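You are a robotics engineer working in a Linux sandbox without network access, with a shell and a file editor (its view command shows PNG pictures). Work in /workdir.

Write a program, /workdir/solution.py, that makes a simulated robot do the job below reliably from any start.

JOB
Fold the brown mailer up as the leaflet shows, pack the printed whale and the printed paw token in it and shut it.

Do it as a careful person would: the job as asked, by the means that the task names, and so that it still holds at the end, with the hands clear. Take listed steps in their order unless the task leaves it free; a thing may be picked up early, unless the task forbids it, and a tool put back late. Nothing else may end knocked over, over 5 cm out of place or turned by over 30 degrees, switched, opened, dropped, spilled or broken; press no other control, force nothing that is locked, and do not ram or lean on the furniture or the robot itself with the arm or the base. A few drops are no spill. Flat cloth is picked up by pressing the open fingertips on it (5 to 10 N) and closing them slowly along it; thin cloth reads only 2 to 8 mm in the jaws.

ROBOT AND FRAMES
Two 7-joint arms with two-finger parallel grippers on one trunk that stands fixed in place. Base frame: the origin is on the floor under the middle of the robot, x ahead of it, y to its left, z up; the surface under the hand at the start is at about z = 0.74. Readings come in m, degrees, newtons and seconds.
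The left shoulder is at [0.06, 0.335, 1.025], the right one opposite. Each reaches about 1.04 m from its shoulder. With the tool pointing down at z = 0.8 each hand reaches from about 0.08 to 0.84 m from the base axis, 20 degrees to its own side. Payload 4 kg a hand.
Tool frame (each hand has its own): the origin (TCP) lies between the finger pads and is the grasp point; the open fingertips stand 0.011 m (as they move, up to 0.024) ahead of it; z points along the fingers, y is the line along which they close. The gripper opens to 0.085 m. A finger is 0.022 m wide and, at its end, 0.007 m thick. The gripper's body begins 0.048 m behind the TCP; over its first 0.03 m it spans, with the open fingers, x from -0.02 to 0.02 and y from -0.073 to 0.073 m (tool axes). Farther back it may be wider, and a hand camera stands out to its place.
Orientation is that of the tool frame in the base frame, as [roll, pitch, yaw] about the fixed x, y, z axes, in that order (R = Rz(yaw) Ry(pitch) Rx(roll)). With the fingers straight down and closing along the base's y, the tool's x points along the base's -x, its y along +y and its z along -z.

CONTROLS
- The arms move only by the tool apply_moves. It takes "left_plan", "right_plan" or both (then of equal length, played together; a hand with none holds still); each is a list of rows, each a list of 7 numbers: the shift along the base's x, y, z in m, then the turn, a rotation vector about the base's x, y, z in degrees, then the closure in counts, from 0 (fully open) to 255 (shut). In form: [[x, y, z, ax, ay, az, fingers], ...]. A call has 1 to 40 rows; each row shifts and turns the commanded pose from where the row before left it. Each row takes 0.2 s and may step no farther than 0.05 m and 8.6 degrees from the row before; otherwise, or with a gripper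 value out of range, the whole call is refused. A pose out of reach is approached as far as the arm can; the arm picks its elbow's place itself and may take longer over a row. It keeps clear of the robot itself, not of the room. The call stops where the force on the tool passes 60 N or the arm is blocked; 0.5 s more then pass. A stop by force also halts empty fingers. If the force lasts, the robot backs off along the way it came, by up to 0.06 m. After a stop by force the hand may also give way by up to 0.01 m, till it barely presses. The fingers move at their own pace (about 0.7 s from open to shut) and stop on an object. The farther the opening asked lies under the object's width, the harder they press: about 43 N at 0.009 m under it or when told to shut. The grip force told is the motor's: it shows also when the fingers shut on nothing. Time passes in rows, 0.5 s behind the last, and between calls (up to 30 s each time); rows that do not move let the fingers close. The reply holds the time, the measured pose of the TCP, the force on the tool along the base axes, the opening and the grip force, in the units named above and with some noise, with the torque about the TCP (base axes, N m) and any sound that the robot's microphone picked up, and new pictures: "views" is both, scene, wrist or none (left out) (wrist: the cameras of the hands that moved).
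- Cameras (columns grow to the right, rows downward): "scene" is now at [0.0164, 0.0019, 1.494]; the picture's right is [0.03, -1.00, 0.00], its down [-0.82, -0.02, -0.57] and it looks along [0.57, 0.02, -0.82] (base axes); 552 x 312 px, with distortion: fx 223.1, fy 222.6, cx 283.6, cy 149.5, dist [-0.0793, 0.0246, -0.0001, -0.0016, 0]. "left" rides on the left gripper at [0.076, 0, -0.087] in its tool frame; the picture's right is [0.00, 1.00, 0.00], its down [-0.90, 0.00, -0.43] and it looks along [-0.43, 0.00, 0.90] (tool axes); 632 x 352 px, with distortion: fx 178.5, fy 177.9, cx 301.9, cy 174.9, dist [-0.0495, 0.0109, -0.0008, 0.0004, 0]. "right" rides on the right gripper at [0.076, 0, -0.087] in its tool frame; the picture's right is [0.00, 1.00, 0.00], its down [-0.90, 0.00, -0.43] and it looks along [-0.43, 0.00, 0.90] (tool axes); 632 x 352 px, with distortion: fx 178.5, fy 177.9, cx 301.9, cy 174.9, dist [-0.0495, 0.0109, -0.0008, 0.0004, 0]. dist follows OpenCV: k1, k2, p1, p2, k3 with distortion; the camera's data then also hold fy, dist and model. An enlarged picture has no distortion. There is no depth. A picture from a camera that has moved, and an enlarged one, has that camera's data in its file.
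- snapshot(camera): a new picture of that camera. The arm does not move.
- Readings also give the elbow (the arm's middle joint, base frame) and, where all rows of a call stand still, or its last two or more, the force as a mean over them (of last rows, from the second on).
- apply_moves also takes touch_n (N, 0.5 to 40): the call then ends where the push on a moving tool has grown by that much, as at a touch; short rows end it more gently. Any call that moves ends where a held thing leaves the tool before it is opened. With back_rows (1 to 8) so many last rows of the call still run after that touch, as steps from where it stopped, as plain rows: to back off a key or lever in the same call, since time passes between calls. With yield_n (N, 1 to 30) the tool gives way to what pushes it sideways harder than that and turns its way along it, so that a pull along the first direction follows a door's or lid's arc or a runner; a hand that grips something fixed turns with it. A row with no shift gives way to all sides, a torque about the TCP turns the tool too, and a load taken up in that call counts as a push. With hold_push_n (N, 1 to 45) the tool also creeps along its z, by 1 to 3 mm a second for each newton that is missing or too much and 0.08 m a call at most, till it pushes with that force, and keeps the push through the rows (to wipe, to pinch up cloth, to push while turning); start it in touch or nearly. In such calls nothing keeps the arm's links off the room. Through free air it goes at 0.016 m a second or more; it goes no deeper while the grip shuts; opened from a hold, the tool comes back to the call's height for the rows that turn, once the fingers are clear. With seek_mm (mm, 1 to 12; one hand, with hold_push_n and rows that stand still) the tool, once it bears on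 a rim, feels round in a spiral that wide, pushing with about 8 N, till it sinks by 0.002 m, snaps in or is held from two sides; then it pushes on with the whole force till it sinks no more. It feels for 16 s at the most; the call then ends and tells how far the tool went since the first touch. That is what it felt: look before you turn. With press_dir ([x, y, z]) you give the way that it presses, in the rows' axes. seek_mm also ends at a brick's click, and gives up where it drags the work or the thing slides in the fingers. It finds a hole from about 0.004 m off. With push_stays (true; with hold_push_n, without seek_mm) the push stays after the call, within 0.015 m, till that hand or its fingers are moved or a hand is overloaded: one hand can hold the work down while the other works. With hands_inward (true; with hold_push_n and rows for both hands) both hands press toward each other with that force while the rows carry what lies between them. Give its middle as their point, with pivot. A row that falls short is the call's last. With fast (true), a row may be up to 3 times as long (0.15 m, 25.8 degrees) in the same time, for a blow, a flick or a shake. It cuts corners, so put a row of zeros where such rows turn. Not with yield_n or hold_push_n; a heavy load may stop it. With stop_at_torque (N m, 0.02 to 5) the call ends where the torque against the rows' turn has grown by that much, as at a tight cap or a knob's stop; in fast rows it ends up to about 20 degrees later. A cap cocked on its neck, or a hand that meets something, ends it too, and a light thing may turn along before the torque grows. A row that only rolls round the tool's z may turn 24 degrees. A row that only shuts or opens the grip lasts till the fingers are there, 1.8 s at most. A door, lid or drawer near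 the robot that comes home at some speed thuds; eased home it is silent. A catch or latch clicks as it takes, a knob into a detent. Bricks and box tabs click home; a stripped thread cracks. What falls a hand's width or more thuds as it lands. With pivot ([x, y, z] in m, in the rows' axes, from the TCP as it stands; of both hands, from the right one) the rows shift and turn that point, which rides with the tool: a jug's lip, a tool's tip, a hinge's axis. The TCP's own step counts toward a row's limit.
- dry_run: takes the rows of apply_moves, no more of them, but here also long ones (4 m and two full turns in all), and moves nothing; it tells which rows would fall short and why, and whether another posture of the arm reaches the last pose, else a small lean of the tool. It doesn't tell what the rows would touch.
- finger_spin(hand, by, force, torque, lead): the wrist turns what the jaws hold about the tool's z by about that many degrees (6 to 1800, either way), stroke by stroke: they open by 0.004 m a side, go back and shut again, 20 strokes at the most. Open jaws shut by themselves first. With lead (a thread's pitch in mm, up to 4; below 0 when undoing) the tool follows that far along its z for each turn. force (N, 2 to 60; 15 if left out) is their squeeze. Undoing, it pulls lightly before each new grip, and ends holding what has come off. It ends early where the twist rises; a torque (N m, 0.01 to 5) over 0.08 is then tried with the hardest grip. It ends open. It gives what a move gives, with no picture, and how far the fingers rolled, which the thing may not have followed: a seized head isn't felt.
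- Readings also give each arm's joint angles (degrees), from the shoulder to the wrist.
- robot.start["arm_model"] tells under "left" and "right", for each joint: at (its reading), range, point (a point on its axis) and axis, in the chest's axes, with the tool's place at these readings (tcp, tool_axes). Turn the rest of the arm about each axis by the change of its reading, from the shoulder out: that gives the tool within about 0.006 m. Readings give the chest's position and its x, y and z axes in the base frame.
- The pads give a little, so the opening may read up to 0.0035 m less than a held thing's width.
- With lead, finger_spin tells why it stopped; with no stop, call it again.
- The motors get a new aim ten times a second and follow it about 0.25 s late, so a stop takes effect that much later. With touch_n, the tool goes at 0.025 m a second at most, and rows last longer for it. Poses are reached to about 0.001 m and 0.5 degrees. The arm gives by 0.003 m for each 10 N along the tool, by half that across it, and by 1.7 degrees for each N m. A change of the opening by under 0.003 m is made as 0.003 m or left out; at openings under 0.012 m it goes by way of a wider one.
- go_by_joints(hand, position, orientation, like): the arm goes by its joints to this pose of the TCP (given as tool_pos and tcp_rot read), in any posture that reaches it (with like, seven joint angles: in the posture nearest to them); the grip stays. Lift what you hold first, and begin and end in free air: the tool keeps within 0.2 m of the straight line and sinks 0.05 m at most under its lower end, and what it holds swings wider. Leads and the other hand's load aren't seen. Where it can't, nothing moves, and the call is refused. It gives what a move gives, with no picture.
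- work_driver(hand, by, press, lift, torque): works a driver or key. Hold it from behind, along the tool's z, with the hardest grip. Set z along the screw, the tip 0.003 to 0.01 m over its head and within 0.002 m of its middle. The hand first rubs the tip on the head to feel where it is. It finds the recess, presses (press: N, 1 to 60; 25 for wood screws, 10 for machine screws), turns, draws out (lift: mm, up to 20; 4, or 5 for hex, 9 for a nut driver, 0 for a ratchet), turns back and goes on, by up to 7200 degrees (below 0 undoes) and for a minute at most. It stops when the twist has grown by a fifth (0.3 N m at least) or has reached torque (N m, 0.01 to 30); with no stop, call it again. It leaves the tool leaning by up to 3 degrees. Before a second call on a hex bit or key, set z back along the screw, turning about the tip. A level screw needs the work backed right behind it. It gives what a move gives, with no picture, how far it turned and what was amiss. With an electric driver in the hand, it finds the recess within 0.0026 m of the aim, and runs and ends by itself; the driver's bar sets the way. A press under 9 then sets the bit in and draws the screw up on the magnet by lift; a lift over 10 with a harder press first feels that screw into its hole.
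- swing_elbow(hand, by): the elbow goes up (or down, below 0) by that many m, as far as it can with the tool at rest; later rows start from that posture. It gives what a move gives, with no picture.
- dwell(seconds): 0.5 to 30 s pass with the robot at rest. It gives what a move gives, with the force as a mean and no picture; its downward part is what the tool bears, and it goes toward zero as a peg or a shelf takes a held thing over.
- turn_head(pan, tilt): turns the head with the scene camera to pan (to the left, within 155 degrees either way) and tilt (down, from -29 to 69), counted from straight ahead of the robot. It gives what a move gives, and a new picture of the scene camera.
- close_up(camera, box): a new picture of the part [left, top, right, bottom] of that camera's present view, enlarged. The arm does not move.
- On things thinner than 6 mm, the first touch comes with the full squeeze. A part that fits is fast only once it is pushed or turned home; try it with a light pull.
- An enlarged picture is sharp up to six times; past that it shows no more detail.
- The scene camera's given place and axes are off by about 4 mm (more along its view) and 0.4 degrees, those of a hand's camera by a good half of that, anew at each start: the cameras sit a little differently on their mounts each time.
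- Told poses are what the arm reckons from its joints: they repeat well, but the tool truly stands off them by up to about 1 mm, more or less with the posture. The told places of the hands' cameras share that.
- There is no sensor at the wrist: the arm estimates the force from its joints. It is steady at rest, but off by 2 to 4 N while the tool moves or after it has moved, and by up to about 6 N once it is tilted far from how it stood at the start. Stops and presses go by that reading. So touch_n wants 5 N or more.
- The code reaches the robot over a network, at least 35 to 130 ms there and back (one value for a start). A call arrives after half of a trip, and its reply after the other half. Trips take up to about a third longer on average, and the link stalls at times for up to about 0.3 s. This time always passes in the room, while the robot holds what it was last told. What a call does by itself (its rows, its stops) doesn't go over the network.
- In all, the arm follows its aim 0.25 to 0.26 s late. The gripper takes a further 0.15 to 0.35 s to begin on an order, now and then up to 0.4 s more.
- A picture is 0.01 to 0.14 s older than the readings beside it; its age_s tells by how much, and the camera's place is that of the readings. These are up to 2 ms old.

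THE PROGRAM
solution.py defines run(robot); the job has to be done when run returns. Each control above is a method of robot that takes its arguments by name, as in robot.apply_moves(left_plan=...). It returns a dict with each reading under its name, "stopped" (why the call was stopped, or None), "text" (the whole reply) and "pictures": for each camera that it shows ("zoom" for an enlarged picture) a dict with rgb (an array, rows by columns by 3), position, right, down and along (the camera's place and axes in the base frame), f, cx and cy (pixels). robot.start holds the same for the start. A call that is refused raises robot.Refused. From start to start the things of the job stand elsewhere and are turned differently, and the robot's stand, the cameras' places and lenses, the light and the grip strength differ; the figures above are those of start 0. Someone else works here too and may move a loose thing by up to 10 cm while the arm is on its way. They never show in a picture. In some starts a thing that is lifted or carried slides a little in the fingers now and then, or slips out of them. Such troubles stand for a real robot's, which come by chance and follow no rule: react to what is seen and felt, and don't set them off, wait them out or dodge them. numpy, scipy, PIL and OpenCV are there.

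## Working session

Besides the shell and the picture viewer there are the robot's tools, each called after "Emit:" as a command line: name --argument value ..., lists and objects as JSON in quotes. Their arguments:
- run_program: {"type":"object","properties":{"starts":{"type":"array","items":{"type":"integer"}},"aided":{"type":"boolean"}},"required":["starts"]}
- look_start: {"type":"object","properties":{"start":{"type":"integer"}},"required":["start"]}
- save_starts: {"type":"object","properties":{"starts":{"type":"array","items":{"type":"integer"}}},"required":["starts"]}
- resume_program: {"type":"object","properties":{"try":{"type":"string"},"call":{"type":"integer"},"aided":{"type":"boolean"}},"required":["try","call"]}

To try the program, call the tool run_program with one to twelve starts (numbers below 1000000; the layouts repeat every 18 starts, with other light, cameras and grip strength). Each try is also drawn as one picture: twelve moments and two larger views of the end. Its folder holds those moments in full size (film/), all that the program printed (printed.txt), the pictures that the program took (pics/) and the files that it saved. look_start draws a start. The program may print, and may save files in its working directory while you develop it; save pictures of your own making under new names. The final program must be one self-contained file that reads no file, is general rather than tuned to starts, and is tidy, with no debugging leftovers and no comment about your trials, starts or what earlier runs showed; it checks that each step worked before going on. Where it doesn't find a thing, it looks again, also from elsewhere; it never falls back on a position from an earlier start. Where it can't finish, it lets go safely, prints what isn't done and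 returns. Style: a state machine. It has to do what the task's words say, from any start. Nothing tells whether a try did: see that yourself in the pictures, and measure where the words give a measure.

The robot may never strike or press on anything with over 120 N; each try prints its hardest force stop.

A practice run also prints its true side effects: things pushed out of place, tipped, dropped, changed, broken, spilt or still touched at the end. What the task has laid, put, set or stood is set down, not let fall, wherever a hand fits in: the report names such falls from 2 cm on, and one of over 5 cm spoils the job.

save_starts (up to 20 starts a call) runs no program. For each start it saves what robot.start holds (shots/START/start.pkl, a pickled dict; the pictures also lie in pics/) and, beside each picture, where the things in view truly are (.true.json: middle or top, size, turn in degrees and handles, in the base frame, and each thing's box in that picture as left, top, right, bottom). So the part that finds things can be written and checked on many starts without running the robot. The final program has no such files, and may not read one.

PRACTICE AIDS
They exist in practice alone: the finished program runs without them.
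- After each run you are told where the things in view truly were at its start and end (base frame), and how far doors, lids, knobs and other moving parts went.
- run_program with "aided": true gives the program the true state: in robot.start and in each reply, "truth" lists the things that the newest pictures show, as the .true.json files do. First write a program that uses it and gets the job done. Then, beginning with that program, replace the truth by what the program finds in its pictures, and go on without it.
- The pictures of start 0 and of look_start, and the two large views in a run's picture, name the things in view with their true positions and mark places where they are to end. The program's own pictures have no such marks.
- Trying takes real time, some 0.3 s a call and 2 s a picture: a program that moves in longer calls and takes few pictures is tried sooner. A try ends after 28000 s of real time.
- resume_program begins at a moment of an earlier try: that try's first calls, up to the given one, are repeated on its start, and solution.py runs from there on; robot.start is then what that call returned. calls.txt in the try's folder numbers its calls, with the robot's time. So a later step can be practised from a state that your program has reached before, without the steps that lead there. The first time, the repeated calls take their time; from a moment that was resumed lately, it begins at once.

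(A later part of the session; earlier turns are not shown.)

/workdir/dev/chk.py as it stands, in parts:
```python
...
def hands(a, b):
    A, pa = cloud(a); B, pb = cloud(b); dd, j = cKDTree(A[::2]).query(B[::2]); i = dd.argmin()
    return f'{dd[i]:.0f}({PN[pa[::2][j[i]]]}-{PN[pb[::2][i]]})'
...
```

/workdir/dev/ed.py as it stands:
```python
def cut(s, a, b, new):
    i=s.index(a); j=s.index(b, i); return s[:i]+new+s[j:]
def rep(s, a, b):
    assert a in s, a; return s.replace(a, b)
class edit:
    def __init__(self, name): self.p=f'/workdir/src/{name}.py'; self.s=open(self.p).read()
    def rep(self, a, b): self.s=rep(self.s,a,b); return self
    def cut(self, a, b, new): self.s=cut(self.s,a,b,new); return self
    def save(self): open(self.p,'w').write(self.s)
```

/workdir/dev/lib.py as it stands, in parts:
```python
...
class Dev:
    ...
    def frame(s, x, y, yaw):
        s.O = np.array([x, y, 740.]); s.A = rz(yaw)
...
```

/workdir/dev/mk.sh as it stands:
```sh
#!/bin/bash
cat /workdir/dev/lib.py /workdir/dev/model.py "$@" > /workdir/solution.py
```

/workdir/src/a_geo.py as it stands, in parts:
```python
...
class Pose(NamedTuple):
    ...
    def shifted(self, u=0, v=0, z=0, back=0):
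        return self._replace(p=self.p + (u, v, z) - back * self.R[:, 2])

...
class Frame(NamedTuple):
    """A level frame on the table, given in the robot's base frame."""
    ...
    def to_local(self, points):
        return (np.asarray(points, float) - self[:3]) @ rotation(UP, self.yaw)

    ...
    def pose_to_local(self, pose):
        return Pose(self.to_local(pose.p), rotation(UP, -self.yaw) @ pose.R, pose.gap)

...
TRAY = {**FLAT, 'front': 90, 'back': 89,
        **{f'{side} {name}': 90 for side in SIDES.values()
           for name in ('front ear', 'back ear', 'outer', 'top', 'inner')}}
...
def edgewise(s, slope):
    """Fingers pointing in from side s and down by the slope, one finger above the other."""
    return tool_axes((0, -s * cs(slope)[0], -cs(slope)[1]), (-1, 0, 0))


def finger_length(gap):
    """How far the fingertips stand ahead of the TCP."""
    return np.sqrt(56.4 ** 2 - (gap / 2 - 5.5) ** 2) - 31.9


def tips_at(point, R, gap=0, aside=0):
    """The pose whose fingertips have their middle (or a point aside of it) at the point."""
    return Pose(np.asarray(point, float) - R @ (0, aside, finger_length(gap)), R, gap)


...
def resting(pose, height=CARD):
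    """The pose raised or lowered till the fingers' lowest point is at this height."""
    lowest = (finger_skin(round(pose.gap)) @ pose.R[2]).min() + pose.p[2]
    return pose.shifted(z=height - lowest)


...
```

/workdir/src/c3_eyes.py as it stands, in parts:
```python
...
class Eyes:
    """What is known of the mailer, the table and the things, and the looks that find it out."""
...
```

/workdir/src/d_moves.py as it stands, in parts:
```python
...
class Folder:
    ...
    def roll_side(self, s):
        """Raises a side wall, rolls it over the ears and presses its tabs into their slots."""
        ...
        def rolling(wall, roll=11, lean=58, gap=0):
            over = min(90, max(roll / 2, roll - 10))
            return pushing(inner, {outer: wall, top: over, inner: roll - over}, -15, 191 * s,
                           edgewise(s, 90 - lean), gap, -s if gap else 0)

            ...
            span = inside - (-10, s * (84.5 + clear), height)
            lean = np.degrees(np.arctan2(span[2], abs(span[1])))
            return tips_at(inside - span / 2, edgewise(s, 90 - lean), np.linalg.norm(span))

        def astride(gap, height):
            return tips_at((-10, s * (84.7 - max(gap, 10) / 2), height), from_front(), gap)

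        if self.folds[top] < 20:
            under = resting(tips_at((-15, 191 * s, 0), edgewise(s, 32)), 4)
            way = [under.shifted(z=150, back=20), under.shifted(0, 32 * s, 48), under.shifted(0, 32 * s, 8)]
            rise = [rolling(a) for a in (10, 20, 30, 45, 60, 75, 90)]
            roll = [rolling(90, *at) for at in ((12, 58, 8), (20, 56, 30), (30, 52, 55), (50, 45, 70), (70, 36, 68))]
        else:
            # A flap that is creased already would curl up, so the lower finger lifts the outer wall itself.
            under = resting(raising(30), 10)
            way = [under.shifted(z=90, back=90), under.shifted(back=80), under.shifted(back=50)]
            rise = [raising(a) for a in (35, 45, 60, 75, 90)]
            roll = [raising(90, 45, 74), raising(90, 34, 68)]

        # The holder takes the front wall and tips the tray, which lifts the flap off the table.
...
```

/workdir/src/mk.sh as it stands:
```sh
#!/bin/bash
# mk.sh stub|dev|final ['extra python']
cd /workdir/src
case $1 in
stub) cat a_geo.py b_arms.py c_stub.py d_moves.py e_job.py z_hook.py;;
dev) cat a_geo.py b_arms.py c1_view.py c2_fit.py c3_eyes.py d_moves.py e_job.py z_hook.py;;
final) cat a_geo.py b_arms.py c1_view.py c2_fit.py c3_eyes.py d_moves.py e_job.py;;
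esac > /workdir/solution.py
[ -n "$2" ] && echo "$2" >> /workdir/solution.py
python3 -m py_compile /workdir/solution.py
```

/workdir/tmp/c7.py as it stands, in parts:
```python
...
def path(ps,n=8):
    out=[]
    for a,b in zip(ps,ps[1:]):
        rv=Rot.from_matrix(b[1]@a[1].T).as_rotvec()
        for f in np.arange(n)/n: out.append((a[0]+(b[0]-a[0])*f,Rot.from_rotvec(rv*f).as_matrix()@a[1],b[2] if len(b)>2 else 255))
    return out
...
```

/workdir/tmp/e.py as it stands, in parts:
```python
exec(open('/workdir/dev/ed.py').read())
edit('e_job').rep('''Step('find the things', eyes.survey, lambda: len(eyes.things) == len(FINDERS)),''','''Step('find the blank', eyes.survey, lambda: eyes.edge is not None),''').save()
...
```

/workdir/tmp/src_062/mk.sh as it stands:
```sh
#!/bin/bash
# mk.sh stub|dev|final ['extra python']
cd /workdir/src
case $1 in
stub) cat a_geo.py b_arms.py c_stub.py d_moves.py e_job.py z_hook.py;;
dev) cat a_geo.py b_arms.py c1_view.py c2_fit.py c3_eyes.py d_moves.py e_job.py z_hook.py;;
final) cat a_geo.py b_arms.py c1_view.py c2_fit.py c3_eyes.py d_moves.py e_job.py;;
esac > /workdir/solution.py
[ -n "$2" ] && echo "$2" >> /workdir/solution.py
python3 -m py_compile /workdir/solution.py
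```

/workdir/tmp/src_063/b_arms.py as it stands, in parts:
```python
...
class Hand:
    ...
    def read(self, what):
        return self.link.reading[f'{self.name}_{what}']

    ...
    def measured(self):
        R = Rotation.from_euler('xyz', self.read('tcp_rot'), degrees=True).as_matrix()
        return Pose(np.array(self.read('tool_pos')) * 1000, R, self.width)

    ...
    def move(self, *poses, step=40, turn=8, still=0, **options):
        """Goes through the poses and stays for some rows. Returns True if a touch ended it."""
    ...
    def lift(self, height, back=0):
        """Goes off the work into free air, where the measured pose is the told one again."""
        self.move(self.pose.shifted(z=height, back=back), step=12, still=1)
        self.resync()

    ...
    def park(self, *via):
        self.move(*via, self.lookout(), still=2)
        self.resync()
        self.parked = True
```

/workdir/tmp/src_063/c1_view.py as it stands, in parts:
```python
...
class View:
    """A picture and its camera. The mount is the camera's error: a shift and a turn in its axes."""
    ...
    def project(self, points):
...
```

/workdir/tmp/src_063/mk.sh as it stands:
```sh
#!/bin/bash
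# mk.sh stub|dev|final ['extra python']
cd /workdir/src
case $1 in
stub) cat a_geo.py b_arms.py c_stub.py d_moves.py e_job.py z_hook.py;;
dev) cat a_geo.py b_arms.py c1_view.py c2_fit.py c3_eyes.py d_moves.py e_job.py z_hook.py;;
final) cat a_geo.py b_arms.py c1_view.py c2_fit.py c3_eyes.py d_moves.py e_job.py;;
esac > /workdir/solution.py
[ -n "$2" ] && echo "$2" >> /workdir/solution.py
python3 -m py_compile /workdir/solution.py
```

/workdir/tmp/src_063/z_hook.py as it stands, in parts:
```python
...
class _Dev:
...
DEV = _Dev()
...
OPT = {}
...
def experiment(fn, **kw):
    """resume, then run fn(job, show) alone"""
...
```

View /workdir/runs/065_start103/film.png

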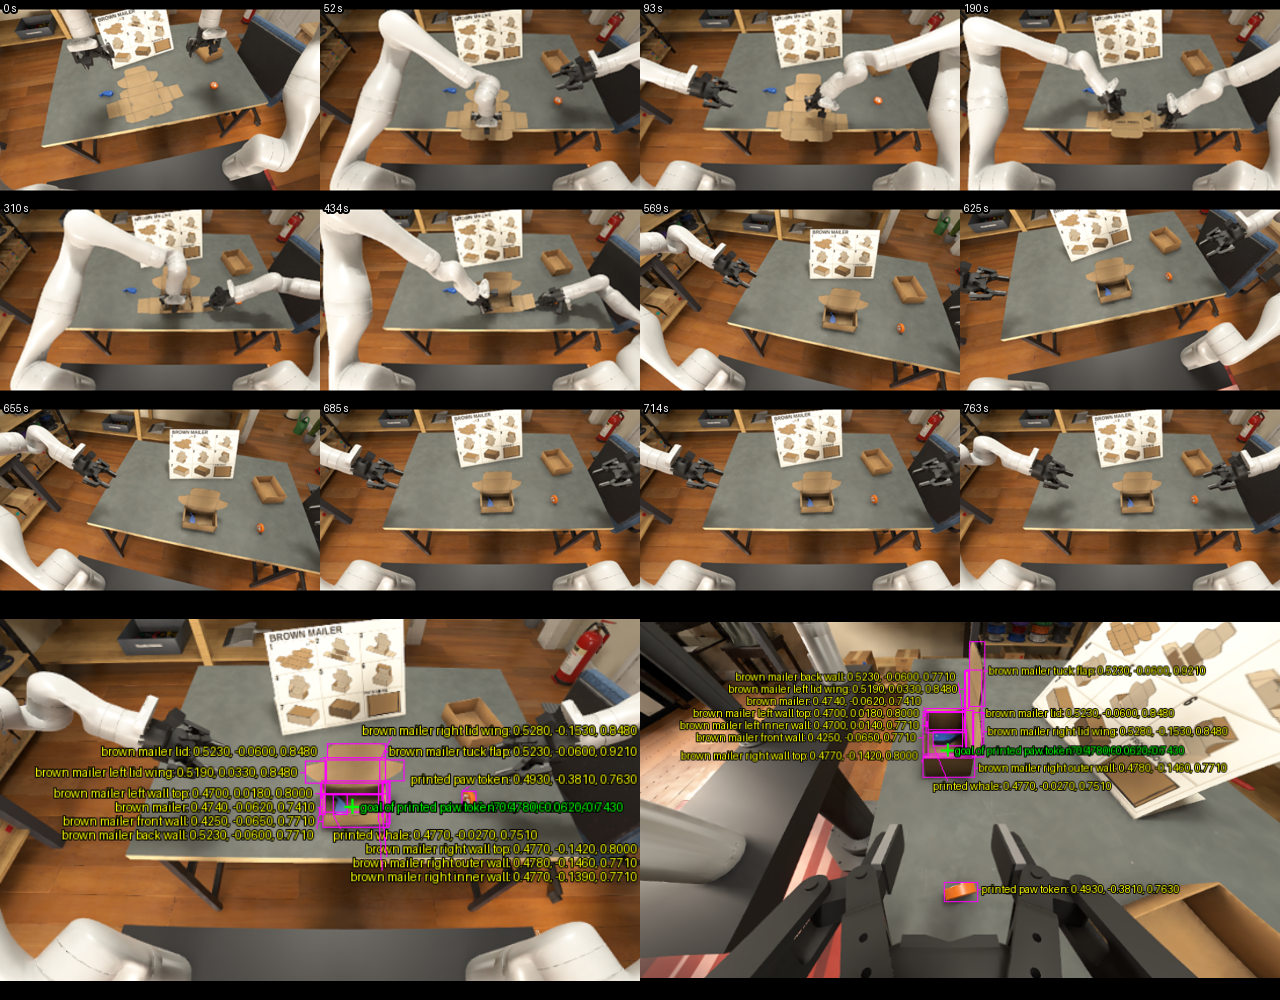

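```bash
cd /workdir; ls runs/065_start103; ls runs/065_start103/pics | grep png | tr '\n' ' ' | cut -c1-2500; echo; sed -n '225,275p' runs/065_start103/calls.txt | cut -c1-110
```

```text
calls.txt
film
film.png
pics
printed.txt
solution.py
000_left.png 000_right.png 000_scene.png 001_scene.png 005_zoom.png 008_left.png 011_left.png 015_right.png 018_right.png 020_zoom.png 021_zoom.png 022_zoom.png 025_right.png 034_zoom.png 035_zoom.png 036_zoom.png 037_zoom.png 039_right.png 059_zoom.png 060_zoom.png 061_zoom.png 062_zoom.png 065_left.png 080_zoom.png 081_zoom.png 082_zoom.png 083_zoom.png 086_left.png 107_zoom.png 108_zoom.png 109_zoom.png 110_zoom.png 113_right.png 121_zoom.png 122_zoom.png 123_zoom.png 124_zoom.png 126_left.png 145_zoom.png 146_zoom.png 147_zoom.png 148_zoom.png 151_right.png 169_zoom.png 170_zoom.png 171_zoom.png 172_zoom.png 175_right.png 187_zoom.png 188_zoom.png 189_zoom.png 190_zoom.png 192_right.png 222_zoom.png 223_zoom.png 224_zoom.png 225_zoom.png 227_left.png 257_zoom.png 258_zoom.png 259_zoom.png 260_zoom.png 263_left.png 265_left.png 267_left.png 269_right.png 281_zoom.png 282_zoom.png 283_zoom.png 284_zoom.png 286_right.png 288_right.png 294_zoom.png 295_zoom.png 296_zoom.png 297_zoom.png 300_scene.png 301_zoom.png 302_scene.png 303_zoom.png 304_scene.png 305_zoom.png 309_right.png 311_right.png 317_zoom.png 318_zoom.png 319_zoom.png 320_zoom.png 323_scene.png 324_zoom.png 325_scene.png 326_zoom.png 327_scene.png 328_zoom.png 332_right.png 334_right.png 340_zoom.png 341_zoom.png 342_zoom.png 343_zoom.png 346_scene.png 347_zoom.png 348_scene.png 349_zoom.png 350_scene.png 351_zoom.png 355_right.png 357_right.png 363_zoom.png 364_zoom.png 365_zoom.png 366_zoom.png 369_scene.png 370_zoom.png 371_scene.png 372_zoom.png 373_scene.png 374_zoom.png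 378_right.png 380_right.png 386_zoom.png 387_zoom.png 388_zoom.png 389_zoom.png 392_scene.png 393_zoom.png 394_scene.png 395_zoom.png 396_scene.png 397_zoom.png 401_right.png 403_right.png 409_zoom.png 410_zoom.png 411_zoom.png 412_zoom.png 415_scene.png 416_zoom.png 417_scene.png 418_zoom.png 419_scene.png 420_zoom.png 424_right.png 426_right.png 432_zoom.png 433_zoom.png 434_zoom.png 435_zoom.png 438_scene.png 439_zoom.png 440_scene.png 441_zoom.png 442_scene.png 443_zoom.png 447_right.png 449_right.png 455_zoom.png 456_zoom.png 457_zoom.png 458_zoom.png 461_scene.png 462_zoom.png 463_scene.png 464_zoom.png 465_scene.png 466_zoom.png 470_right.png 472_right.png 478_zoom.png 479_zoom.png 480_zoom.png 481_zoom.png 

225 485.0 s apply_moves
226 485.0 s snapshot
227 487.2 s apply_moves
228 487.2 s snapshot
229 489.2 s apply_moves
230 489.3 s snapshot
231 491.5 s apply_moves
232 491.5 s snapshot
233 493.9 s apply_moves
234 494.8 s apply_moves
235 497.8 s apply_moves
236 499.5 s apply_moves
237 501.9 s apply_moves
238 505.4 s apply_moves
239 507.0 s apply_moves
240 508.9 s apply_moves
241 511.5 s apply_moves
242 516.2 s apply_moves
243 516.3 s close_up
244 516.4 s close_up
245 516.4 s close_up
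246 516.5 s close_up
247 519.8 s apply_moves
248 519.8 s snapshot
249 523.8 s apply_moves
250 523.8 s snapshot
251 525.8 s apply_moves
252 528.5 s apply_moves
253 529.3 s apply_moves
254 532.2 s go_by_joints
255 533.4 s apply_moves
256 533.4 s close_up
257 533.5 s close_up
258 533.5 s close_up
259 533.6 s close_up
260 536.0 s apply_moves
261 537.8 s apply_moves
262 539.0 s turn_head
263 539.0 s close_up
264 540.5 s turn_head
265 540.5 s close_up
266 541.8 s turn_head
267 541.9 s close_up
268 543.7 s apply_moves
269 545.5 s apply_moves
270 548.0 s apply_moves
271 548.0 s snapshot
272 552.0 s apply_moves
273 552.0 s snapshot
274 554.0 s apply_moves
275 556.8 s apply_moves
```

```bash
cd /workdir; cat > dev/crops.py <<'E'
import sys, json, glob, numpy as np, cv2
sys.path.insert(0,'/workdir'); import solution as S
def load(path):
    j=json.load(open(path[:-4]+'.json')); return j, cv2.imread(path)
def crop(path, p, half=60, size=128):
    j,im=load(path); j=dict(j); j['rgb']=im[...,::-1]
    v=S.View('x',j,np.zeros(6)); c=v.project(np.array(p,float)); r=half*j['f']/np.linalg.norm(v.origin-p)
    o=cv2.warpAffine(im,np.array([[size/2/r,0,size/2-c[0]*size/2/r],[0,size/2/r,size/2-c[1]*size/2/r]]),(size,size),flags=cv2.INTER_CUBIC)
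    cv2.putText(o,path.split('/')[-1][:3],(2,12),0,0.45,(0,255,255)); return o
if __name__=='__main__':
    d='/workdir/runs/065_start103/pics/'
    T=[crop(d+f'{n}.png',(495,-395,748)) for n in '005_zoom 037_zoom 062_zoom 083_zoom 110_zoom 124_zoom 148_zoom 172_zoom 190_zoom 225_zoom 260_zoom 284_zoom 286_right 288_right'.split()]
    top=np.vstack([np.hstack(T[:7]),np.hstack(T[7:])])
    print([f.split('/')[-1] for f in sorted(glob.glob('/workdir/runs/065_start108/pics/*.png')) if 255<int(f.split('/')[-1][:3])<345])
    cv2.imwrite('/workdir/tmp/a.png',top)
E
cat runs/065_start103/pics/286_right.json | head -c 700; echo; python3 dev/crops.py; ls runs/065_start103/film
```

```text
{"position": [0.5022, -0.3131, 0.9726], "right": [0.9991, 0.044, -0.0033], "down": [0.0411, -0.902, 0.4298], "along": [0.0159, -0.4295, -0.9029], "f": 178.5, "cx": 301.9, "cy": 174.9, "fy": 177.9, "dist": [-0.0495, 0.0109, -0.0008, 0.0004, 0], "model": "radial", "age_s": 0.078}
['259_zoom.png', '260_zoom.png', '261_zoom.png', '262_zoom.png', '264_left.png', '266_left.png', '268_left.png', '270_right.png', '284_zoom.png', '285_zoom.png', '286_zoom.png', '287_zoom.png', '289_left.png', '296_zoom.png', '297_zoom.png', '298_zoom.png', '299_zoom.png', '302_scene.png', '303_zoom.png', '304_scene.png', '305_zoom.png', '306_scene.png', '307_zoom.png', '311_zoom.png', '313_zoom.png', '314_zoom.png', '315_zoom.png', '316_zoom.png', '318_right.png', '320_right.png', '322_right.png', '324_left.png', '336_zoom.png', '337_zoom.png', '338_zoom.png', '339_zoom.png', '341_left.png']
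00_0s.png
01_52s.png
02_93s.png
03_190s.png
04_310s.png
05_434s.png
06_569s.png
07_625s.png
08_655s.png
09_685s.png
10_714s.png
11_763s.png
```

View /workdir/tmp/a.png

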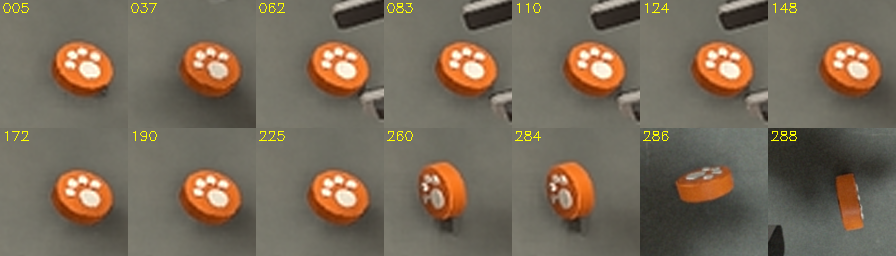

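```bash
cd /workdir; grep -n close_up runs/065_start103/calls.txt | awk '{print $1}' | cut -d: -f2 | tr '\n' ' ' | cut -c1-260; echo; sed -n '186,224p' runs/065_start103/calls.txt | awk '{printf "%s:%s:%s ", $1,$2,substr($4,1,2)}'; echo
python3 - <<'E'
import cv2, numpy as np
a=cv2.imread('/workdir/runs/065_start108/pics/311_zoom.png'); b=cv2.imread('/workdir/runs/065_start108/pics/339_zoom.png')
b=cv2.resize(b,(int(b.shape[1]*a.shape[0]/b.shape[0]),a.shape[0]))
cv2.imwrite('/workdir/tmp/a.png',np.hstack([a,b]))
E
```

```text
4 15 16 17 26 27 28 29 46 47 48 49 63 64 65 66 86 87 88 89 98 99 100 101 119 120 121 122 140 141 142 143 156 157 158 159 188 189 190 191 221 222 223 224 243 244 245 246 256 257 258 259 263 265 267 279 280 281 282 286 288 290 302 303 304 305 309 311 313 325 326

186:415.3:ap 187:417.6:ap 188:417.6:cl 189:417.7:cl 190:417.8:cl 191:417.8:cl 192:424.3:ap 193:424.3:sn 194:427.3:ap 195:429.3:ap 196:431.0:ap 197:432.2:ap 198:433.9:ap 199:436.0:ap 200:439.4:ap 201:442.4:ap 202:443.2:ap 203:445.3:ap 204:448.1:ap 205:450.4:ap 206:452.1:ap 207:454.1:ap 208:455.2:ap 209:457.9:ap 210:459.6:ap 211:460.3:ap 212:462.5:ap 213:463.4:ap 214:465.3:ap 215:467.6:ap 216:469.3:ap 217:473.3:ap 218:475.2:ap 219:477.6:ap 220:479.9:ap 221:480.0:cl 222:480.0:cl 223:480.1:cl 224:480.1:cl 
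```

View /workdir/tmp/a.png

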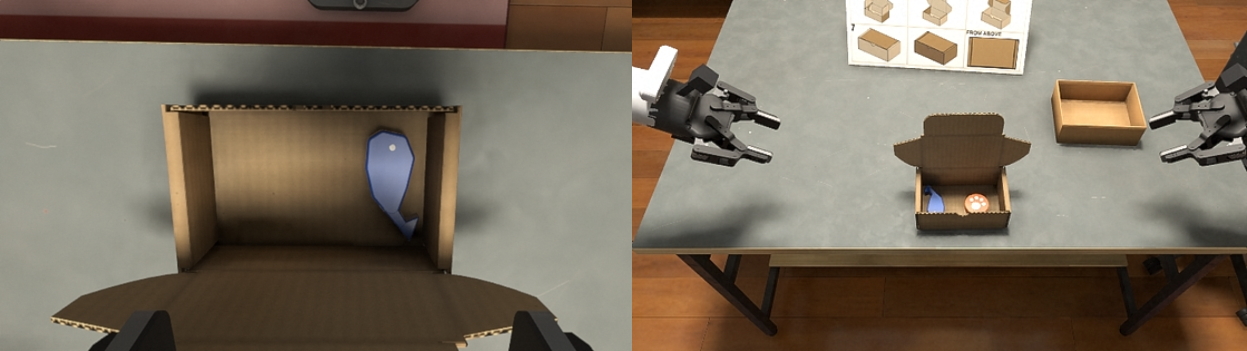

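```bash
cd /workdir; cat > tmp/x.py <<'E'
_text = _Dev.text
def _t(s, fresh=True):
    t = s.T.get('printed paw token')
    return _text(s, fresh) + (f" P{np.round(np.array(t['centre'])*1000)}t{t['tilt']}" if t else '')
_Dev.text = _t
def fn(job, show):
    job.folder.roll_side(-1)
    for l in DEV.log:
        if ' R[' in l or ' L[' in l: print(re.sub(r'J\[[^]]*\]|>.* M\(.*?\)', '', l)[:130])
experiment(fn); OPT.update(truth=0, print=0)
E
src/mk.sh dev "$(cat tmp/x.py)"
```

```text
(no output)
```

Emit:
resume_program --try "065_start103" --call 191 --aided true

```text
start 103: the program ran to its end; ended at 418 s after 7 calls; force stops 0; side effects: none; picture: runs/066_start103/film.png
truly, at the start (base frame, m): brown mailer middle [0.482, -0.009, 0.741], turned -82.0 degrees; printed whale middle [0.564, 0.2, 0.748], turned 80.0 degrees; brown mailer inside top [0.486, -0.008, 0.743], turned -82.0 degrees; printed paw token middle [0.497, -0.409, 0.748], turned -71.0 degrees; brown mailer right inner wall middle [0.506, -0.185, 0.741], turned to -0.0 degrees (shut 90.0, open 0.0); brown mailer left back ear middle [0.544, 0.102, 0.741], turned to 0.0 degrees (shut 90.0, open 0.0); brown mailer left wall top middle [0.461, 0.136, 0.741], turned to -0.0 degrees (shut 90.0, open 0.0); brown mailer left inner wall middle [0.457, 0.168, 0.741], turned to -0.0 degrees (shut 90.0, open 0.0); brown mailer left outer wall middle [0.466, 0.103, 0.741], turned to -0.0 degrees (shut 90.0, open 0.0); brown mailer right wall top middle [0.502, -0.153, 0.741], turned to -0.0 degrees (shut 90.0, open 0.0); brown mailer left lid wing middle [0.622, 0.105, 0.741], turned to 0.0 degrees (shut 90.0, open 0.0); brown mailer right outer wall middle [0.497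, -0.12, 0.741], turned to -0.0 degrees (shut 90.0, open 0.0); brown mailer left front ear middle [0.391, 0.081, 0.741], turned to -0.0 degrees (shut 90.0, open 0.0); brown mailer back wall middle [0.559, 0.002, 0.741], turned to -0.0 degrees (shut 90.0, open 0.0); brown mailer right back ear middle [0.572, -0.098, 0.741], turned to 0.0 degrees (shut 90.0, open 0.0); brown mailer right front ear middle [0.419, -0.119, 0.741], turned to -0.0 degrees (shut 90.0, open 0.0)
truly, at the end (base frame, m): brown mailer middle [0.473, -0.063, 0.741], turned -88.0 degrees; printed whale middle [0.564, 0.2, 0.748], turned 80.0 degrees; brown mailer inside top [0.477, -0.063, 0.743], turned -88.0 degrees; printed paw token middle [0.497, -0.409, 0.748], turned -71.0 degrees; brown mailer right inner wall middle [0.48, -0.24, 0.744], turned to 0.5 degrees (shut 90.0, open 0.0); brown mailer left lid wing middle [0.519, 0.033, 0.848], turned to 0.2 degrees (shut 90.0, open 0.0); brown mailer right lid wing middle [0.527, -0.154, 0.848], turned to 0.1 degrees (shut 90.0, open 0.0); brown mailer right wall top middle [0.479, -0.208, 0.742], turned to 1.1 degrees (shut 90.0, open 0.0); brown mailer left wall top middle [0.469, 0.017, 0.8], turned to 94.1 degrees (shut 90.0, open 0.0); brown mailer right outer wall middle [0.478, -0.176, 0.742], turned to 0.8 degrees (shut 90.0, open 0.0); brown mailer left outer wall middle [0.469, 0.021, 0.771], turned to 89.5 degrees (shut 90.0, open 0.0); brown mailer right front ear middle [0.449, -0.143, 0.769], turned to 92.0 degrees (shut 90.0, open 0.0); brown mailer right back ear middle [0.505, -0.14, 0.77], turned to 93.1 degrees (shut 90.0, open 0.0); brown mailer left inner wall middle [0.469, 0.014, 0.771], turned to 85.2 degrees (shut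 90.0, open 0.0); brown mailer tuck flap middle [0.524, -0.061, 0.921], turned to 1.0 degrees (shut 90.0, open 0.0); brown mailer lid middle [0.523, -0.061, 0.848], turned to 1.0 degrees (shut 90.0, open 0.0)
truly, parts that move: brown mailer right inner wall turns from 90 (shut) to 0 (open) degrees: -0 at the start, -0 to 0.6 on the way, 0.5 at the end; brown mailer left back ear turns from 90 (shut) to 0 (open) degrees: 0 at the start, -27.8 to 157.3 on the way, 89.4 at the end; brown mailer left wall top turns from 90 (shut) to 0 (open) degrees: -0 at the start, -0 to 97.8 on the way, 94.1 at the end; brown mailer left inner wall turns from 90 (shut) to 0 (open) degrees: -0 at the start, -0 to 109.6 on the way, 85.2 at the end; brown mailer left outer wall turns from 90 (shut) to 0 (open) degrees: -0 at the start, -0 to 90.5 on the way, 89.5 at the end; brown mailer right wall top turns from 90 (shut) to 0 (open) degrees: -0 at the start, -0.4 to 1.1 on the way, 1.1 at the end; brown mailer left lid wing turns from 90 (shut) to 0 (open) degrees: 0 at the start, 0 to 0.2 on the way, 0.2 at the end; brown mailer right outer wall turns from 90 (shut) to 0 (open) degrees: -0 at the start, -0 to 8 on the way, 0.8 at the end
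Traceback (most recent call last):
  File "solution.py", line 1733, in run
    if 'setup' in OPT: OPT['setup'](job)
                       ~~~~~~~~~~~~^^^^^
  File "solution.py", line 1761, in setup
    first(job)
    ~~~~~^^^^^
  File "solution.py", line 1747, in setup
    e.look((), ({},))
    ~~~~~~^^^^^^^^^^^
  File "solution.py", line 1700, in _looked
    try: _look(self, *a)
         ~~~~~^^^^^^^^^^
  File "solution.py", line 891, in look
    raise Trouble('the mailer cannot be made out')
<run_path>.Trouble: the mailer cannot be made out

real 22s
```

```bash
cd /workdir; cat >> tmp/x.py <<'E'
def _l(self, *a): self.folds = {**TRAY, 'right outer': 0, 'right top': 0, 'right inner': 0}
Eyes.look = _l; Eyes.confirm = lambda self, h: None
E
src/mk.sh dev "$(cat tmp/x.py)"
```

```text
(no output)
```

Emit:
resume_program --try "065_start103" --call 191 --aided true

```text
start 103: the program ran to its end; ended at 479 s after 32 calls; force stops 0; side effects: none; picture: runs/067_start103/film.png
truly, at the start (base frame, m): brown mailer middle [0.482, -0.009, 0.741], turned -82.0 degrees; printed whale middle [0.564, 0.2, 0.748], turned 80.0 degrees; brown mailer inside top [0.486, -0.008, 0.743], turned -82.0 degrees; printed paw token middle [0.497, -0.409, 0.748], turned -71.0 degrees; brown mailer right inner wall middle [0.506, -0.185, 0.741], turned to -0.0 degrees (shut 90.0, open 0.0); brown mailer left back ear middle [0.544, 0.102, 0.741], turned to 0.0 degrees (shut 90.0, open 0.0); brown mailer left wall top middle [0.461, 0.136, 0.741], turned to -0.0 degrees (shut 90.0, open 0.0); brown mailer left inner wall middle [0.457, 0.168, 0.741], turned to -0.0 degrees (shut 90.0, open 0.0); brown mailer left outer wall middle [0.466, 0.103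, 0.741], turned to -0.0 degrees (shut 90.0, open 0.0); brown mailer right wall top middle [0.502, -0.153, 0.741], turned to -0.0 degrees (shut 90.0, open 0.0); brown mailer left lid wing middle [0.622, 0.105, 0.741], turned to 0.0 degrees (shut 90.0, open 0.0); brown mailer right outer wall middle [0.497, -0.12, 0.741], turned to -0.0 degrees (shut 90.0, open 0.0); brown mailer left front ear middle [0.391, 0.081, 0.741], turned to -0.0 degrees (shut 90.0, open 0.0); brown mailer back wall middle [0.559, 0.002, 0.741], turned to -0.0 degrees (shut 90.0, open 0.0); brown mailer right back ear middle [0.572, -0.098, 0.741], turned to 0.0 degrees (shut 90.0, open 0.0); brown mailer right front ear middle [0.419, -0.119, 0.741], turned to -0.0 degrees (shut 90.0, open 0.0)
truly, at the end (base frame, m): brown mailer middle [0.473, -0.061, 0.741], turned -88.0 degrees; printed whale middle [0.564, 0.2, 0.748], turned 80.0 degrees; brown mailer inside top [0.477, -0.061, 0.743], turned -88.0 degrees; printed paw token middle [0.499, -0.41, 0.748], turned -71.0 degrees; brown mailer left lid wing middle [0.519, 0.034, 0.848], turned to 0.2 degrees (shut 90.0, open 0.0); brown mailer right lid wing middle [0.526, -0.153, 0.848], turned to 0.1 degrees (shut 90.0, open 0.0); brown mailer left wall top middle [0.469, 0.019, 0.8], turned to 94.1 degrees (shut 90.0, open 0.0); brown mailer right wall top middle [0.476, -0.142, 0.8], turned to 94.1 degrees (shut 90.0, open 0.0); brown mailer left outer wall middle [0.469, 0.022, 0.771], turned to 89.5 degrees (shut 90.0, open 0.0); brown mailer right outer wall middle [0.476, -0.145, 0.771], turned to 89.5 degrees (shut 90.0, open 0.0); brown mailer left inner wall middle [0.47, 0.015, 0.771], turned to 85.2 degrees (shut 90.0, open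 0.0); brown mailer right front ear middle [0.449, -0.143, 0.769], turned to 89.4 degrees (shut 90.0, open 0.0); brown mailer right inner wall middle [0.476, -0.138, 0.771], turned to 85.2 degrees (shut 90.0, open 0.0); brown mailer right back ear middle [0.504, -0.14, 0.77], turned to 89.4 degrees (shut 90.0, open 0.0); brown mailer tuck flap middle [0.523, -0.059, 0.921], turned to 1.0 degrees (shut 90.0, open 0.0); brown mailer lid middle [0.523, -0.059, 0.848], turned to 0.3 degrees (shut 90.0, open 0.0)
truly, parts that move: brown mailer right inner wall turns from 90 (shut) to 0 (open) degrees: -0 at the start, -0 to 109 on the way, 85.2 at the end; brown mailer left back ear turns from 90 (shut) to 0 (open) degrees: 0 at the start, 0 to 0 on the way, 0 at the end; brown mailer left wall top turns from 90 (shut) to 0 (open) degrees: -0 at the start, -0 to 94.1 on the way, 94.1 at the end; brown mailer left inner wall turns from 90 (shut) to 0 (open) degrees: -0 at the start, -0 to 85.2 on the way, 85.2 at the end; brown mailer left outer wall turns from 90 (shut) to 0 (open) degrees: -0 at the start, -0 to 89.5 on the way, 89.5 at the end; brown mailer right wall top turns from 90 (shut) to 0 (open) degrees: -0 at the start, -0 to 94.1 on the way, 94.1 at the end; brown mailer left lid wing turns from 90 (shut) to 0 (open) degrees: 0 at the start, 0 to 0.2 on the way, 0.2 at the end; brown mailer right outer wall turns from 90 (shut) to 0 (open) degrees: -0 at the start, -0 to 90.5 on the way, 89.5 at the end
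0<fn:1773 R[ -15. -211. 22.] F[ 0. -1. 2.] w0.0   P[ 499. -410. 748.]t0
#9 t432 roll_side:1201<fn:1773 L[-50. 40. 58.] F[ 1. -3. 4.] w2.8   P[ 499. -410. 748.]t0
#10 t434 roll_side:1204<fn:1773 R[-15. -99. 122.] F[-1. -2. 0.] w0.0   P[ 499. -410. 748.]t0
#11 t437 roll_side:1205<fn:1773 R[-15. -74. 66.] F[-0. -1. 2.] w62.4   P[ 499. -410. 748.]t0
#12 t441 roll_side:1206<fn:1773 R[-10. -72. 42.] F[-2. -0. 2.] w26.4  || stopped in row 12 (right hand): the held thing left the t
#13 t442 roll_side:1206<fn:1773 R[-10. -71. 42.] F[-1. -2. 2.] w26.4   P[ 499. -410. 748.]t0
#14 t445 roll_side:1208<fn:1773 R[-10. -78. 48.] F[ 0. -2. 2.] w16.0  || stopped in row 8 (right hand): the held thing left the to
#15 t445 roll_side:1208<fn:1773 R[-10. -77. 48.] F[ 1. -2. 2.] w15.6   P[ 499. -410. 748.]t0
#16 t448 roll_side:1212<fn:1773 R[-10. -79. 48.] F[0. 2. 3.] w9.2   P[ 499. -410. 748.]t0
#17 t450 roll_side:1213<fn:1773 R[ -9. -79. 41.] F[-2. -0. 9.] w9.6  || heard: click  P[ 499. -410. 748.]t0
#18 t452 grip:334<roll_side:1214 R[ -9. -79. 41.] F[-0. 0. 8.] w9.2   P[ 499. -410. 748.]t0
#19 t454 press:347<roll_side:1216 R[ -9. -79. 40.] F[-6. -4. 36.] w9.2   P[ 499. -410. 748.]t0
#20 t455 roll_side:1223<fn:1773 R[ -9. -79. 40.] F[-3. -1. 16.] w9.6   P[ 499. -410. 748.]t0
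#21 t457 grip:334<roll_side:1227 R[ -9. -79. 40.] F[-2. -3. 1.] w30.4   P[ 499. -410. 748.]t0
#22 t459 lift:338<roll_side:1228 R[-10. -80. 88.] F[ 1. -2. 1.] w30.4   P[ 499. -410. 748.]t0
#23 t460 roll_side:1230<fn:1773 R[ -5. -78. 100.] F[ 0. -2. -0.] w30.4   P[ 499. -410. 748.]t0
#24 t462 grip:334<roll_side:1231 R[ -5. -78. 100.] F[-0. -2. 0.] w0.0   P[ 499. -410. 748.]t0
#25 t463 feel_down:343<roll_side:1232 R[ -5. -78. 93.] F[ 0. -1. 2.] w0.0   P[ 499. -410. 748.]t0
#26 t464 feel_down:344<roll_side:1232 R[ -5. -78. 87.] F[-1. -3. 2.] w0.0  || stopped in row 6 (right hand): touch's line, as far 
#27 t467 press:347<roll_side:1233 R[ -5. -77. 85.] F[-6. -6. 29.] w0.0   P[ 499. -410. 748.]t0
#28 t468 lift:338<roll_side:1236 R[ -5. -79. 131.] F[-1. -1. -0.] w0.0   P[ 499. -410. 748.]t0
#29 t472 park:370<roll_side:1237 R[ -11. -316. 211.] F[-1. 1. 1.] w60.4   P[ 499. -410. 748.]t0
#30 t474 grip:334<roll_side:1238 L[-49. 41. 57.] F[ 3. -4. -2.] w40.0   P[ 499. -410. 748.]t0
#31 t477 lift:338<roll_side:1239 L[-50. 76. 138.] F[ 2. -4. -3.] w40.0   P[ 499. -410. 748.]t0
#32 t479 park:370<roll_side:1240 L[ 11. 317. 210.] F[-0. -3. -2.] w60.0   P[ 499. -410. 748.]t0
The mailer is folded, packed and shut.
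real 117s
```

```bash
cd /workdir; grep -E " [RL]\[" runs/067_start103/log.txt | head -6 | sed 's/>.*M([^)]*)//' | cut -c1-170; python3 - <<'E'
import pickle,glob,numpy as np,re
# did things move during the side roll in earlier logged tries, and where did they lie?
import sys; sys.path.insert(0,'/workdir'); import solution as S
for d in sorted(glob.glob('/workdir/runs/0[56]*_start*')):
    try: P=pickle.load(open(d+'/pics.pkl','rb'))
    except Exception: continue
    if not P or 'brown mailer' not in P[0]['T']: continue
    last={}
    for r in P:
        if r['step'].startswith('pack'): break
        for n in ('printed whale','printed paw token'):
            if n not in r['T']: continue
            c=np.array(r['T'][n]['centre'])*1000
            if n in last and np.linalg.norm(c-last[n])>1.5: print(d[-11:],r['step'][:24],n[8:],S.Frame(*r['frame']).to_local(last[n]).round(),'moved',(c-last[n]).round())
            last[n]=c
E
```

```text
#4 t422 arrive:1005<roll_side:1196 R[ -15. -243. 30.] F[1. 2. 2.] w0.0 J[-68 111 -97 96 57 76 159]  P[ 499. -410. 748.]t0
#5 t425 roll_side:1197<fn:1773 L[-54. 37. 52.] F[ 0. -5. -1.] w64.4 J[ 6 47 -34 113 -11 10 70]  P[ 499. -410. 748.]t0
#6 t427 roll_side:1198<fn:1773 L[-49. 40. 58.] F[ 0. 0. -1.] w2.8 J[ 6 46 -34 113 -11 11 70]  P[ 499. -410. 748.]t0
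#7 t429 roll_side:1199<fn:1773 L[-50. 50. 64.] F[ 0. -3. -4.] w2.8 J[-10 54 -48 118 -8 3 77]  P[ 499. -410. 748.]t0
#8 t430 roll_side:1200<fn:1773 R[ -15. -211. 22.] F[ 0. -1. 2.] w0.0 J[-66 112 -95 99 59 71 156]  P[ 499. -410. 748.]t0
#9 t432 roll_side:1201<fn:1773 L[-50. 40. 58.] F[ 1. -3. 4.] w2.8 J[ 6 46 -34 113 -11 11 70]  P[ 499. -410. 748.]t0
062_start26 fold the left ears in paw token [  95. -259.    8.] moved [ 16. -20.   0.]
```

```bash
cd /workdir; python3 - <<'E'
exec(open('dev/ed.py').read())
e=edit('d_moves')
e.rep('''            under = resting(tips_at((-15, 191 * s, 0), edgewise(s, 32)), 4)
''','''            # Close to the table the hand stays steep, so that its knuckle clears what lies there.
            under = resting(tips_at((-15, 191 * s, 0), edgewise(s, 42)), 4)
''')
e.rep('''            rise = [rolling(a) for a in (10, 20, 30, 45, 60, 75, 90)]
''','''            rise = [rolling(a, lean=min(58, 43 + a / 2)) for a in (10, 20, 30, 45, 60, 75, 90)]
''').save()
s=open('tmp/x.py').read()
i=s.index('def fn'); j=s.index('experiment(')
s=s[:i]+'''def fn(job, show):
    h = job.hands[-1]; o = []
    for slope in (14, 20, 26):
        p = tips_at((-30, -300, 75), edgewise(-1, slope)); h.move(p.shifted(z=60), p, still=3)
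        t = h.move(p.shifted(z=-72), step=3, touch_n=6); m = h.link.frame.pose_to_local(h.measured())
        o.append((slope, t, round(float(m.p[2] + finger_length(0) * m.R[2, 2]), 1))); h.lift(60)
    h.park(); print('tip height at touch', o)
    job.folder.roll_side(-1)
    print(sorted({l[l.rindex(' P['):] for l in DEV.log if ' P[' in l}), job.folder.clicked)
'''+s[j:]
open('tmp/x.py','w').write(s.replace('(-30, -300, 75)','(-70, -235, 75)'))
E
src/mk.sh dev "$(cat tmp/x.py)"
```

```text
(no output)
```

Emit:
resume_program --try "065_start103" --call 191 --aided true

```text
start 103: the program ran to its end; ended at 506 s after 41 calls; force stops 0; side effects: none; picture: runs/068_start103/film.png
truly, at the start (base frame, m): brown mailer middle [0.482, -0.009, 0.741], turned -82.0 degrees; printed whale middle [0.564, 0.2, 0.748], turned 80.0 degrees; brown mailer inside top [0.486, -0.008, 0.743], turned -82.0 degrees; printed paw token middle [0.497, -0.409, 0.748], turned -71.0 degrees; brown mailer right inner wall middle [0.506, -0.185, 0.741], turned to -0.0 degrees (shut 90.0, open 0.0); brown mailer left back ear middle [0.544, 0.102, 0.741], turned to 0.0 degrees (shut 90.0, open 0.0); brown mailer left wall top middle [0.461, 0.136, 0.741], turned to -0.0 degrees (shut 90.0, open 0.0); brown mailer left inner wall middle [0.457, 0.168, 0.741], turned to -0.0 degrees (shut 90.0, open 0.0); brown mailer left outer wall middle [0.466, 0.103, 0.741], turned to -0.0 degrees (shut 90.0, open 0.0); brown mailer right wall top middle [0.502, -0.153, 0.741], turned to -0.0 degrees (shut 90.0, open 0.0); brown mailer left lid wing middle [0.622, 0.105, 0.741], turned to 0.0 degrees (shut 90.0, open 0.0); brown mailer right outer wall middle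 [0.497, -0.12, 0.741], turned to -0.0 degrees (shut 90.0, open 0.0); brown mailer left front ear middle [0.391, 0.081, 0.741], turned to -0.0 degrees (shut 90.0, open 0.0); brown mailer back wall middle [0.559, 0.002, 0.741], turned to -0.0 degrees (shut 90.0, open 0.0); brown mailer right back ear middle [0.572, -0.098, 0.741], turned to 0.0 degrees (shut 90.0, open 0.0); brown mailer right front ear middle [0.419, -0.119, 0.741], turned to -0.0 degrees (shut 90.0, open 0.0)
truly, at the end (base frame, m): brown mailer middle [0.472, -0.063, 0.741], turned -88.0 degrees; printed whale middle [0.564, 0.2, 0.748], turned 80.0 degrees; brown mailer inside top [0.476, -0.063, 0.743], turned -88.0 degrees; printed paw token middle [0.497, -0.409, 0.748], turned -71.0 degrees; brown mailer left lid wing middle [0.519, 0.032, 0.848], turned to 0.2 degrees (shut 90.0, open 0.0); brown mailer right lid wing middle [0.525, -0.154, 0.848], turned to 0.1 degrees (shut 90.0, open 0.0); brown mailer left wall top middle [0.469, 0.017, 0.8], turned to 94.1 degrees (shut 90.0, open 0.0); brown mailer right wall top middle [0.475, -0.143, 0.8], turned to 94.2 degrees (shut 90.0, open 0.0); brown mailer left outer wall middle [0.469, 0.021, 0.771], turned to 89.5 degrees (shut 90.0, open 0.0); brown mailer right outer wall middle [0.475, -0.146, 0.771], turned to 89.5 degrees (shut 90.0, open 0.0); brown mailer right front ear middle [0.447, -0.144, 0.769], turned to 89.4 degrees (shut 90.0, open 0.0); brown mailer left inner wall middle [0.469, 0.013, 0.771], turned to 85.2 degrees (shut 90.0, open 0.0); brown mailer right inner wall middle [0.475, -0.139, 0.771], turned to 85.1 degrees (shut 90.0, open 0.0); brown mailer right back ear middle [0.503, -0.142, 0.77], turned to 89.4 degrees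 (shut 90.0, open 0.0); brown mailer tuck flap middle [0.522, -0.061, 0.921], turned to 1.0 degrees (shut 90.0, open 0.0); brown mailer lid middle [0.522, -0.061, 0.848], turned to 0.1 degrees (shut 90.0, open 0.0)
truly, parts that move: brown mailer right inner wall turns from 90 (shut) to 0 (open) degrees: -0 at the start, -0 to 99.8 on the way, 85.1 at the end; brown mailer left back ear turns from 90 (shut) to 0 (open) degrees: 0 at the start, 0 to 0 on the way, 0 at the end; brown mailer left wall top turns from 90 (shut) to 0 (open) degrees: -0 at the start, -0 to 94.1 on the way, 94.1 at the end; brown mailer left inner wall turns from 90 (shut) to 0 (open) degrees: -0 at the start, -0 to 85.2 on the way, 85.2 at the end; brown mailer left outer wall turns from 90 (shut) to 0 (open) degrees: -0 at the start, -0 to 89.5 on the way, 89.5 at the end; brown mailer right wall top turns from 90 (shut) to 0 (open) degrees: -0 at the start, -0 to 98.3 on the way, 94.2 at the end; brown mailer left lid wing turns from 90 (shut) to 0 (open) degrees: 0 at the start, 0 to 0.2 on the way, 0.2 at the end; brown mailer right outer wall turns from 90 (shut) to 0 (open) degrees: -0 at the start, -0 to 90.5 on the way, 89.5 at the end
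tip height at touch [(14, True, 37.8), (20, True, 28.1), (26, True, 16.6)]
[' P[ 497. -409. 748.]t0'] {-1}
The mailer is folded, packed and shut.
real 143s
```

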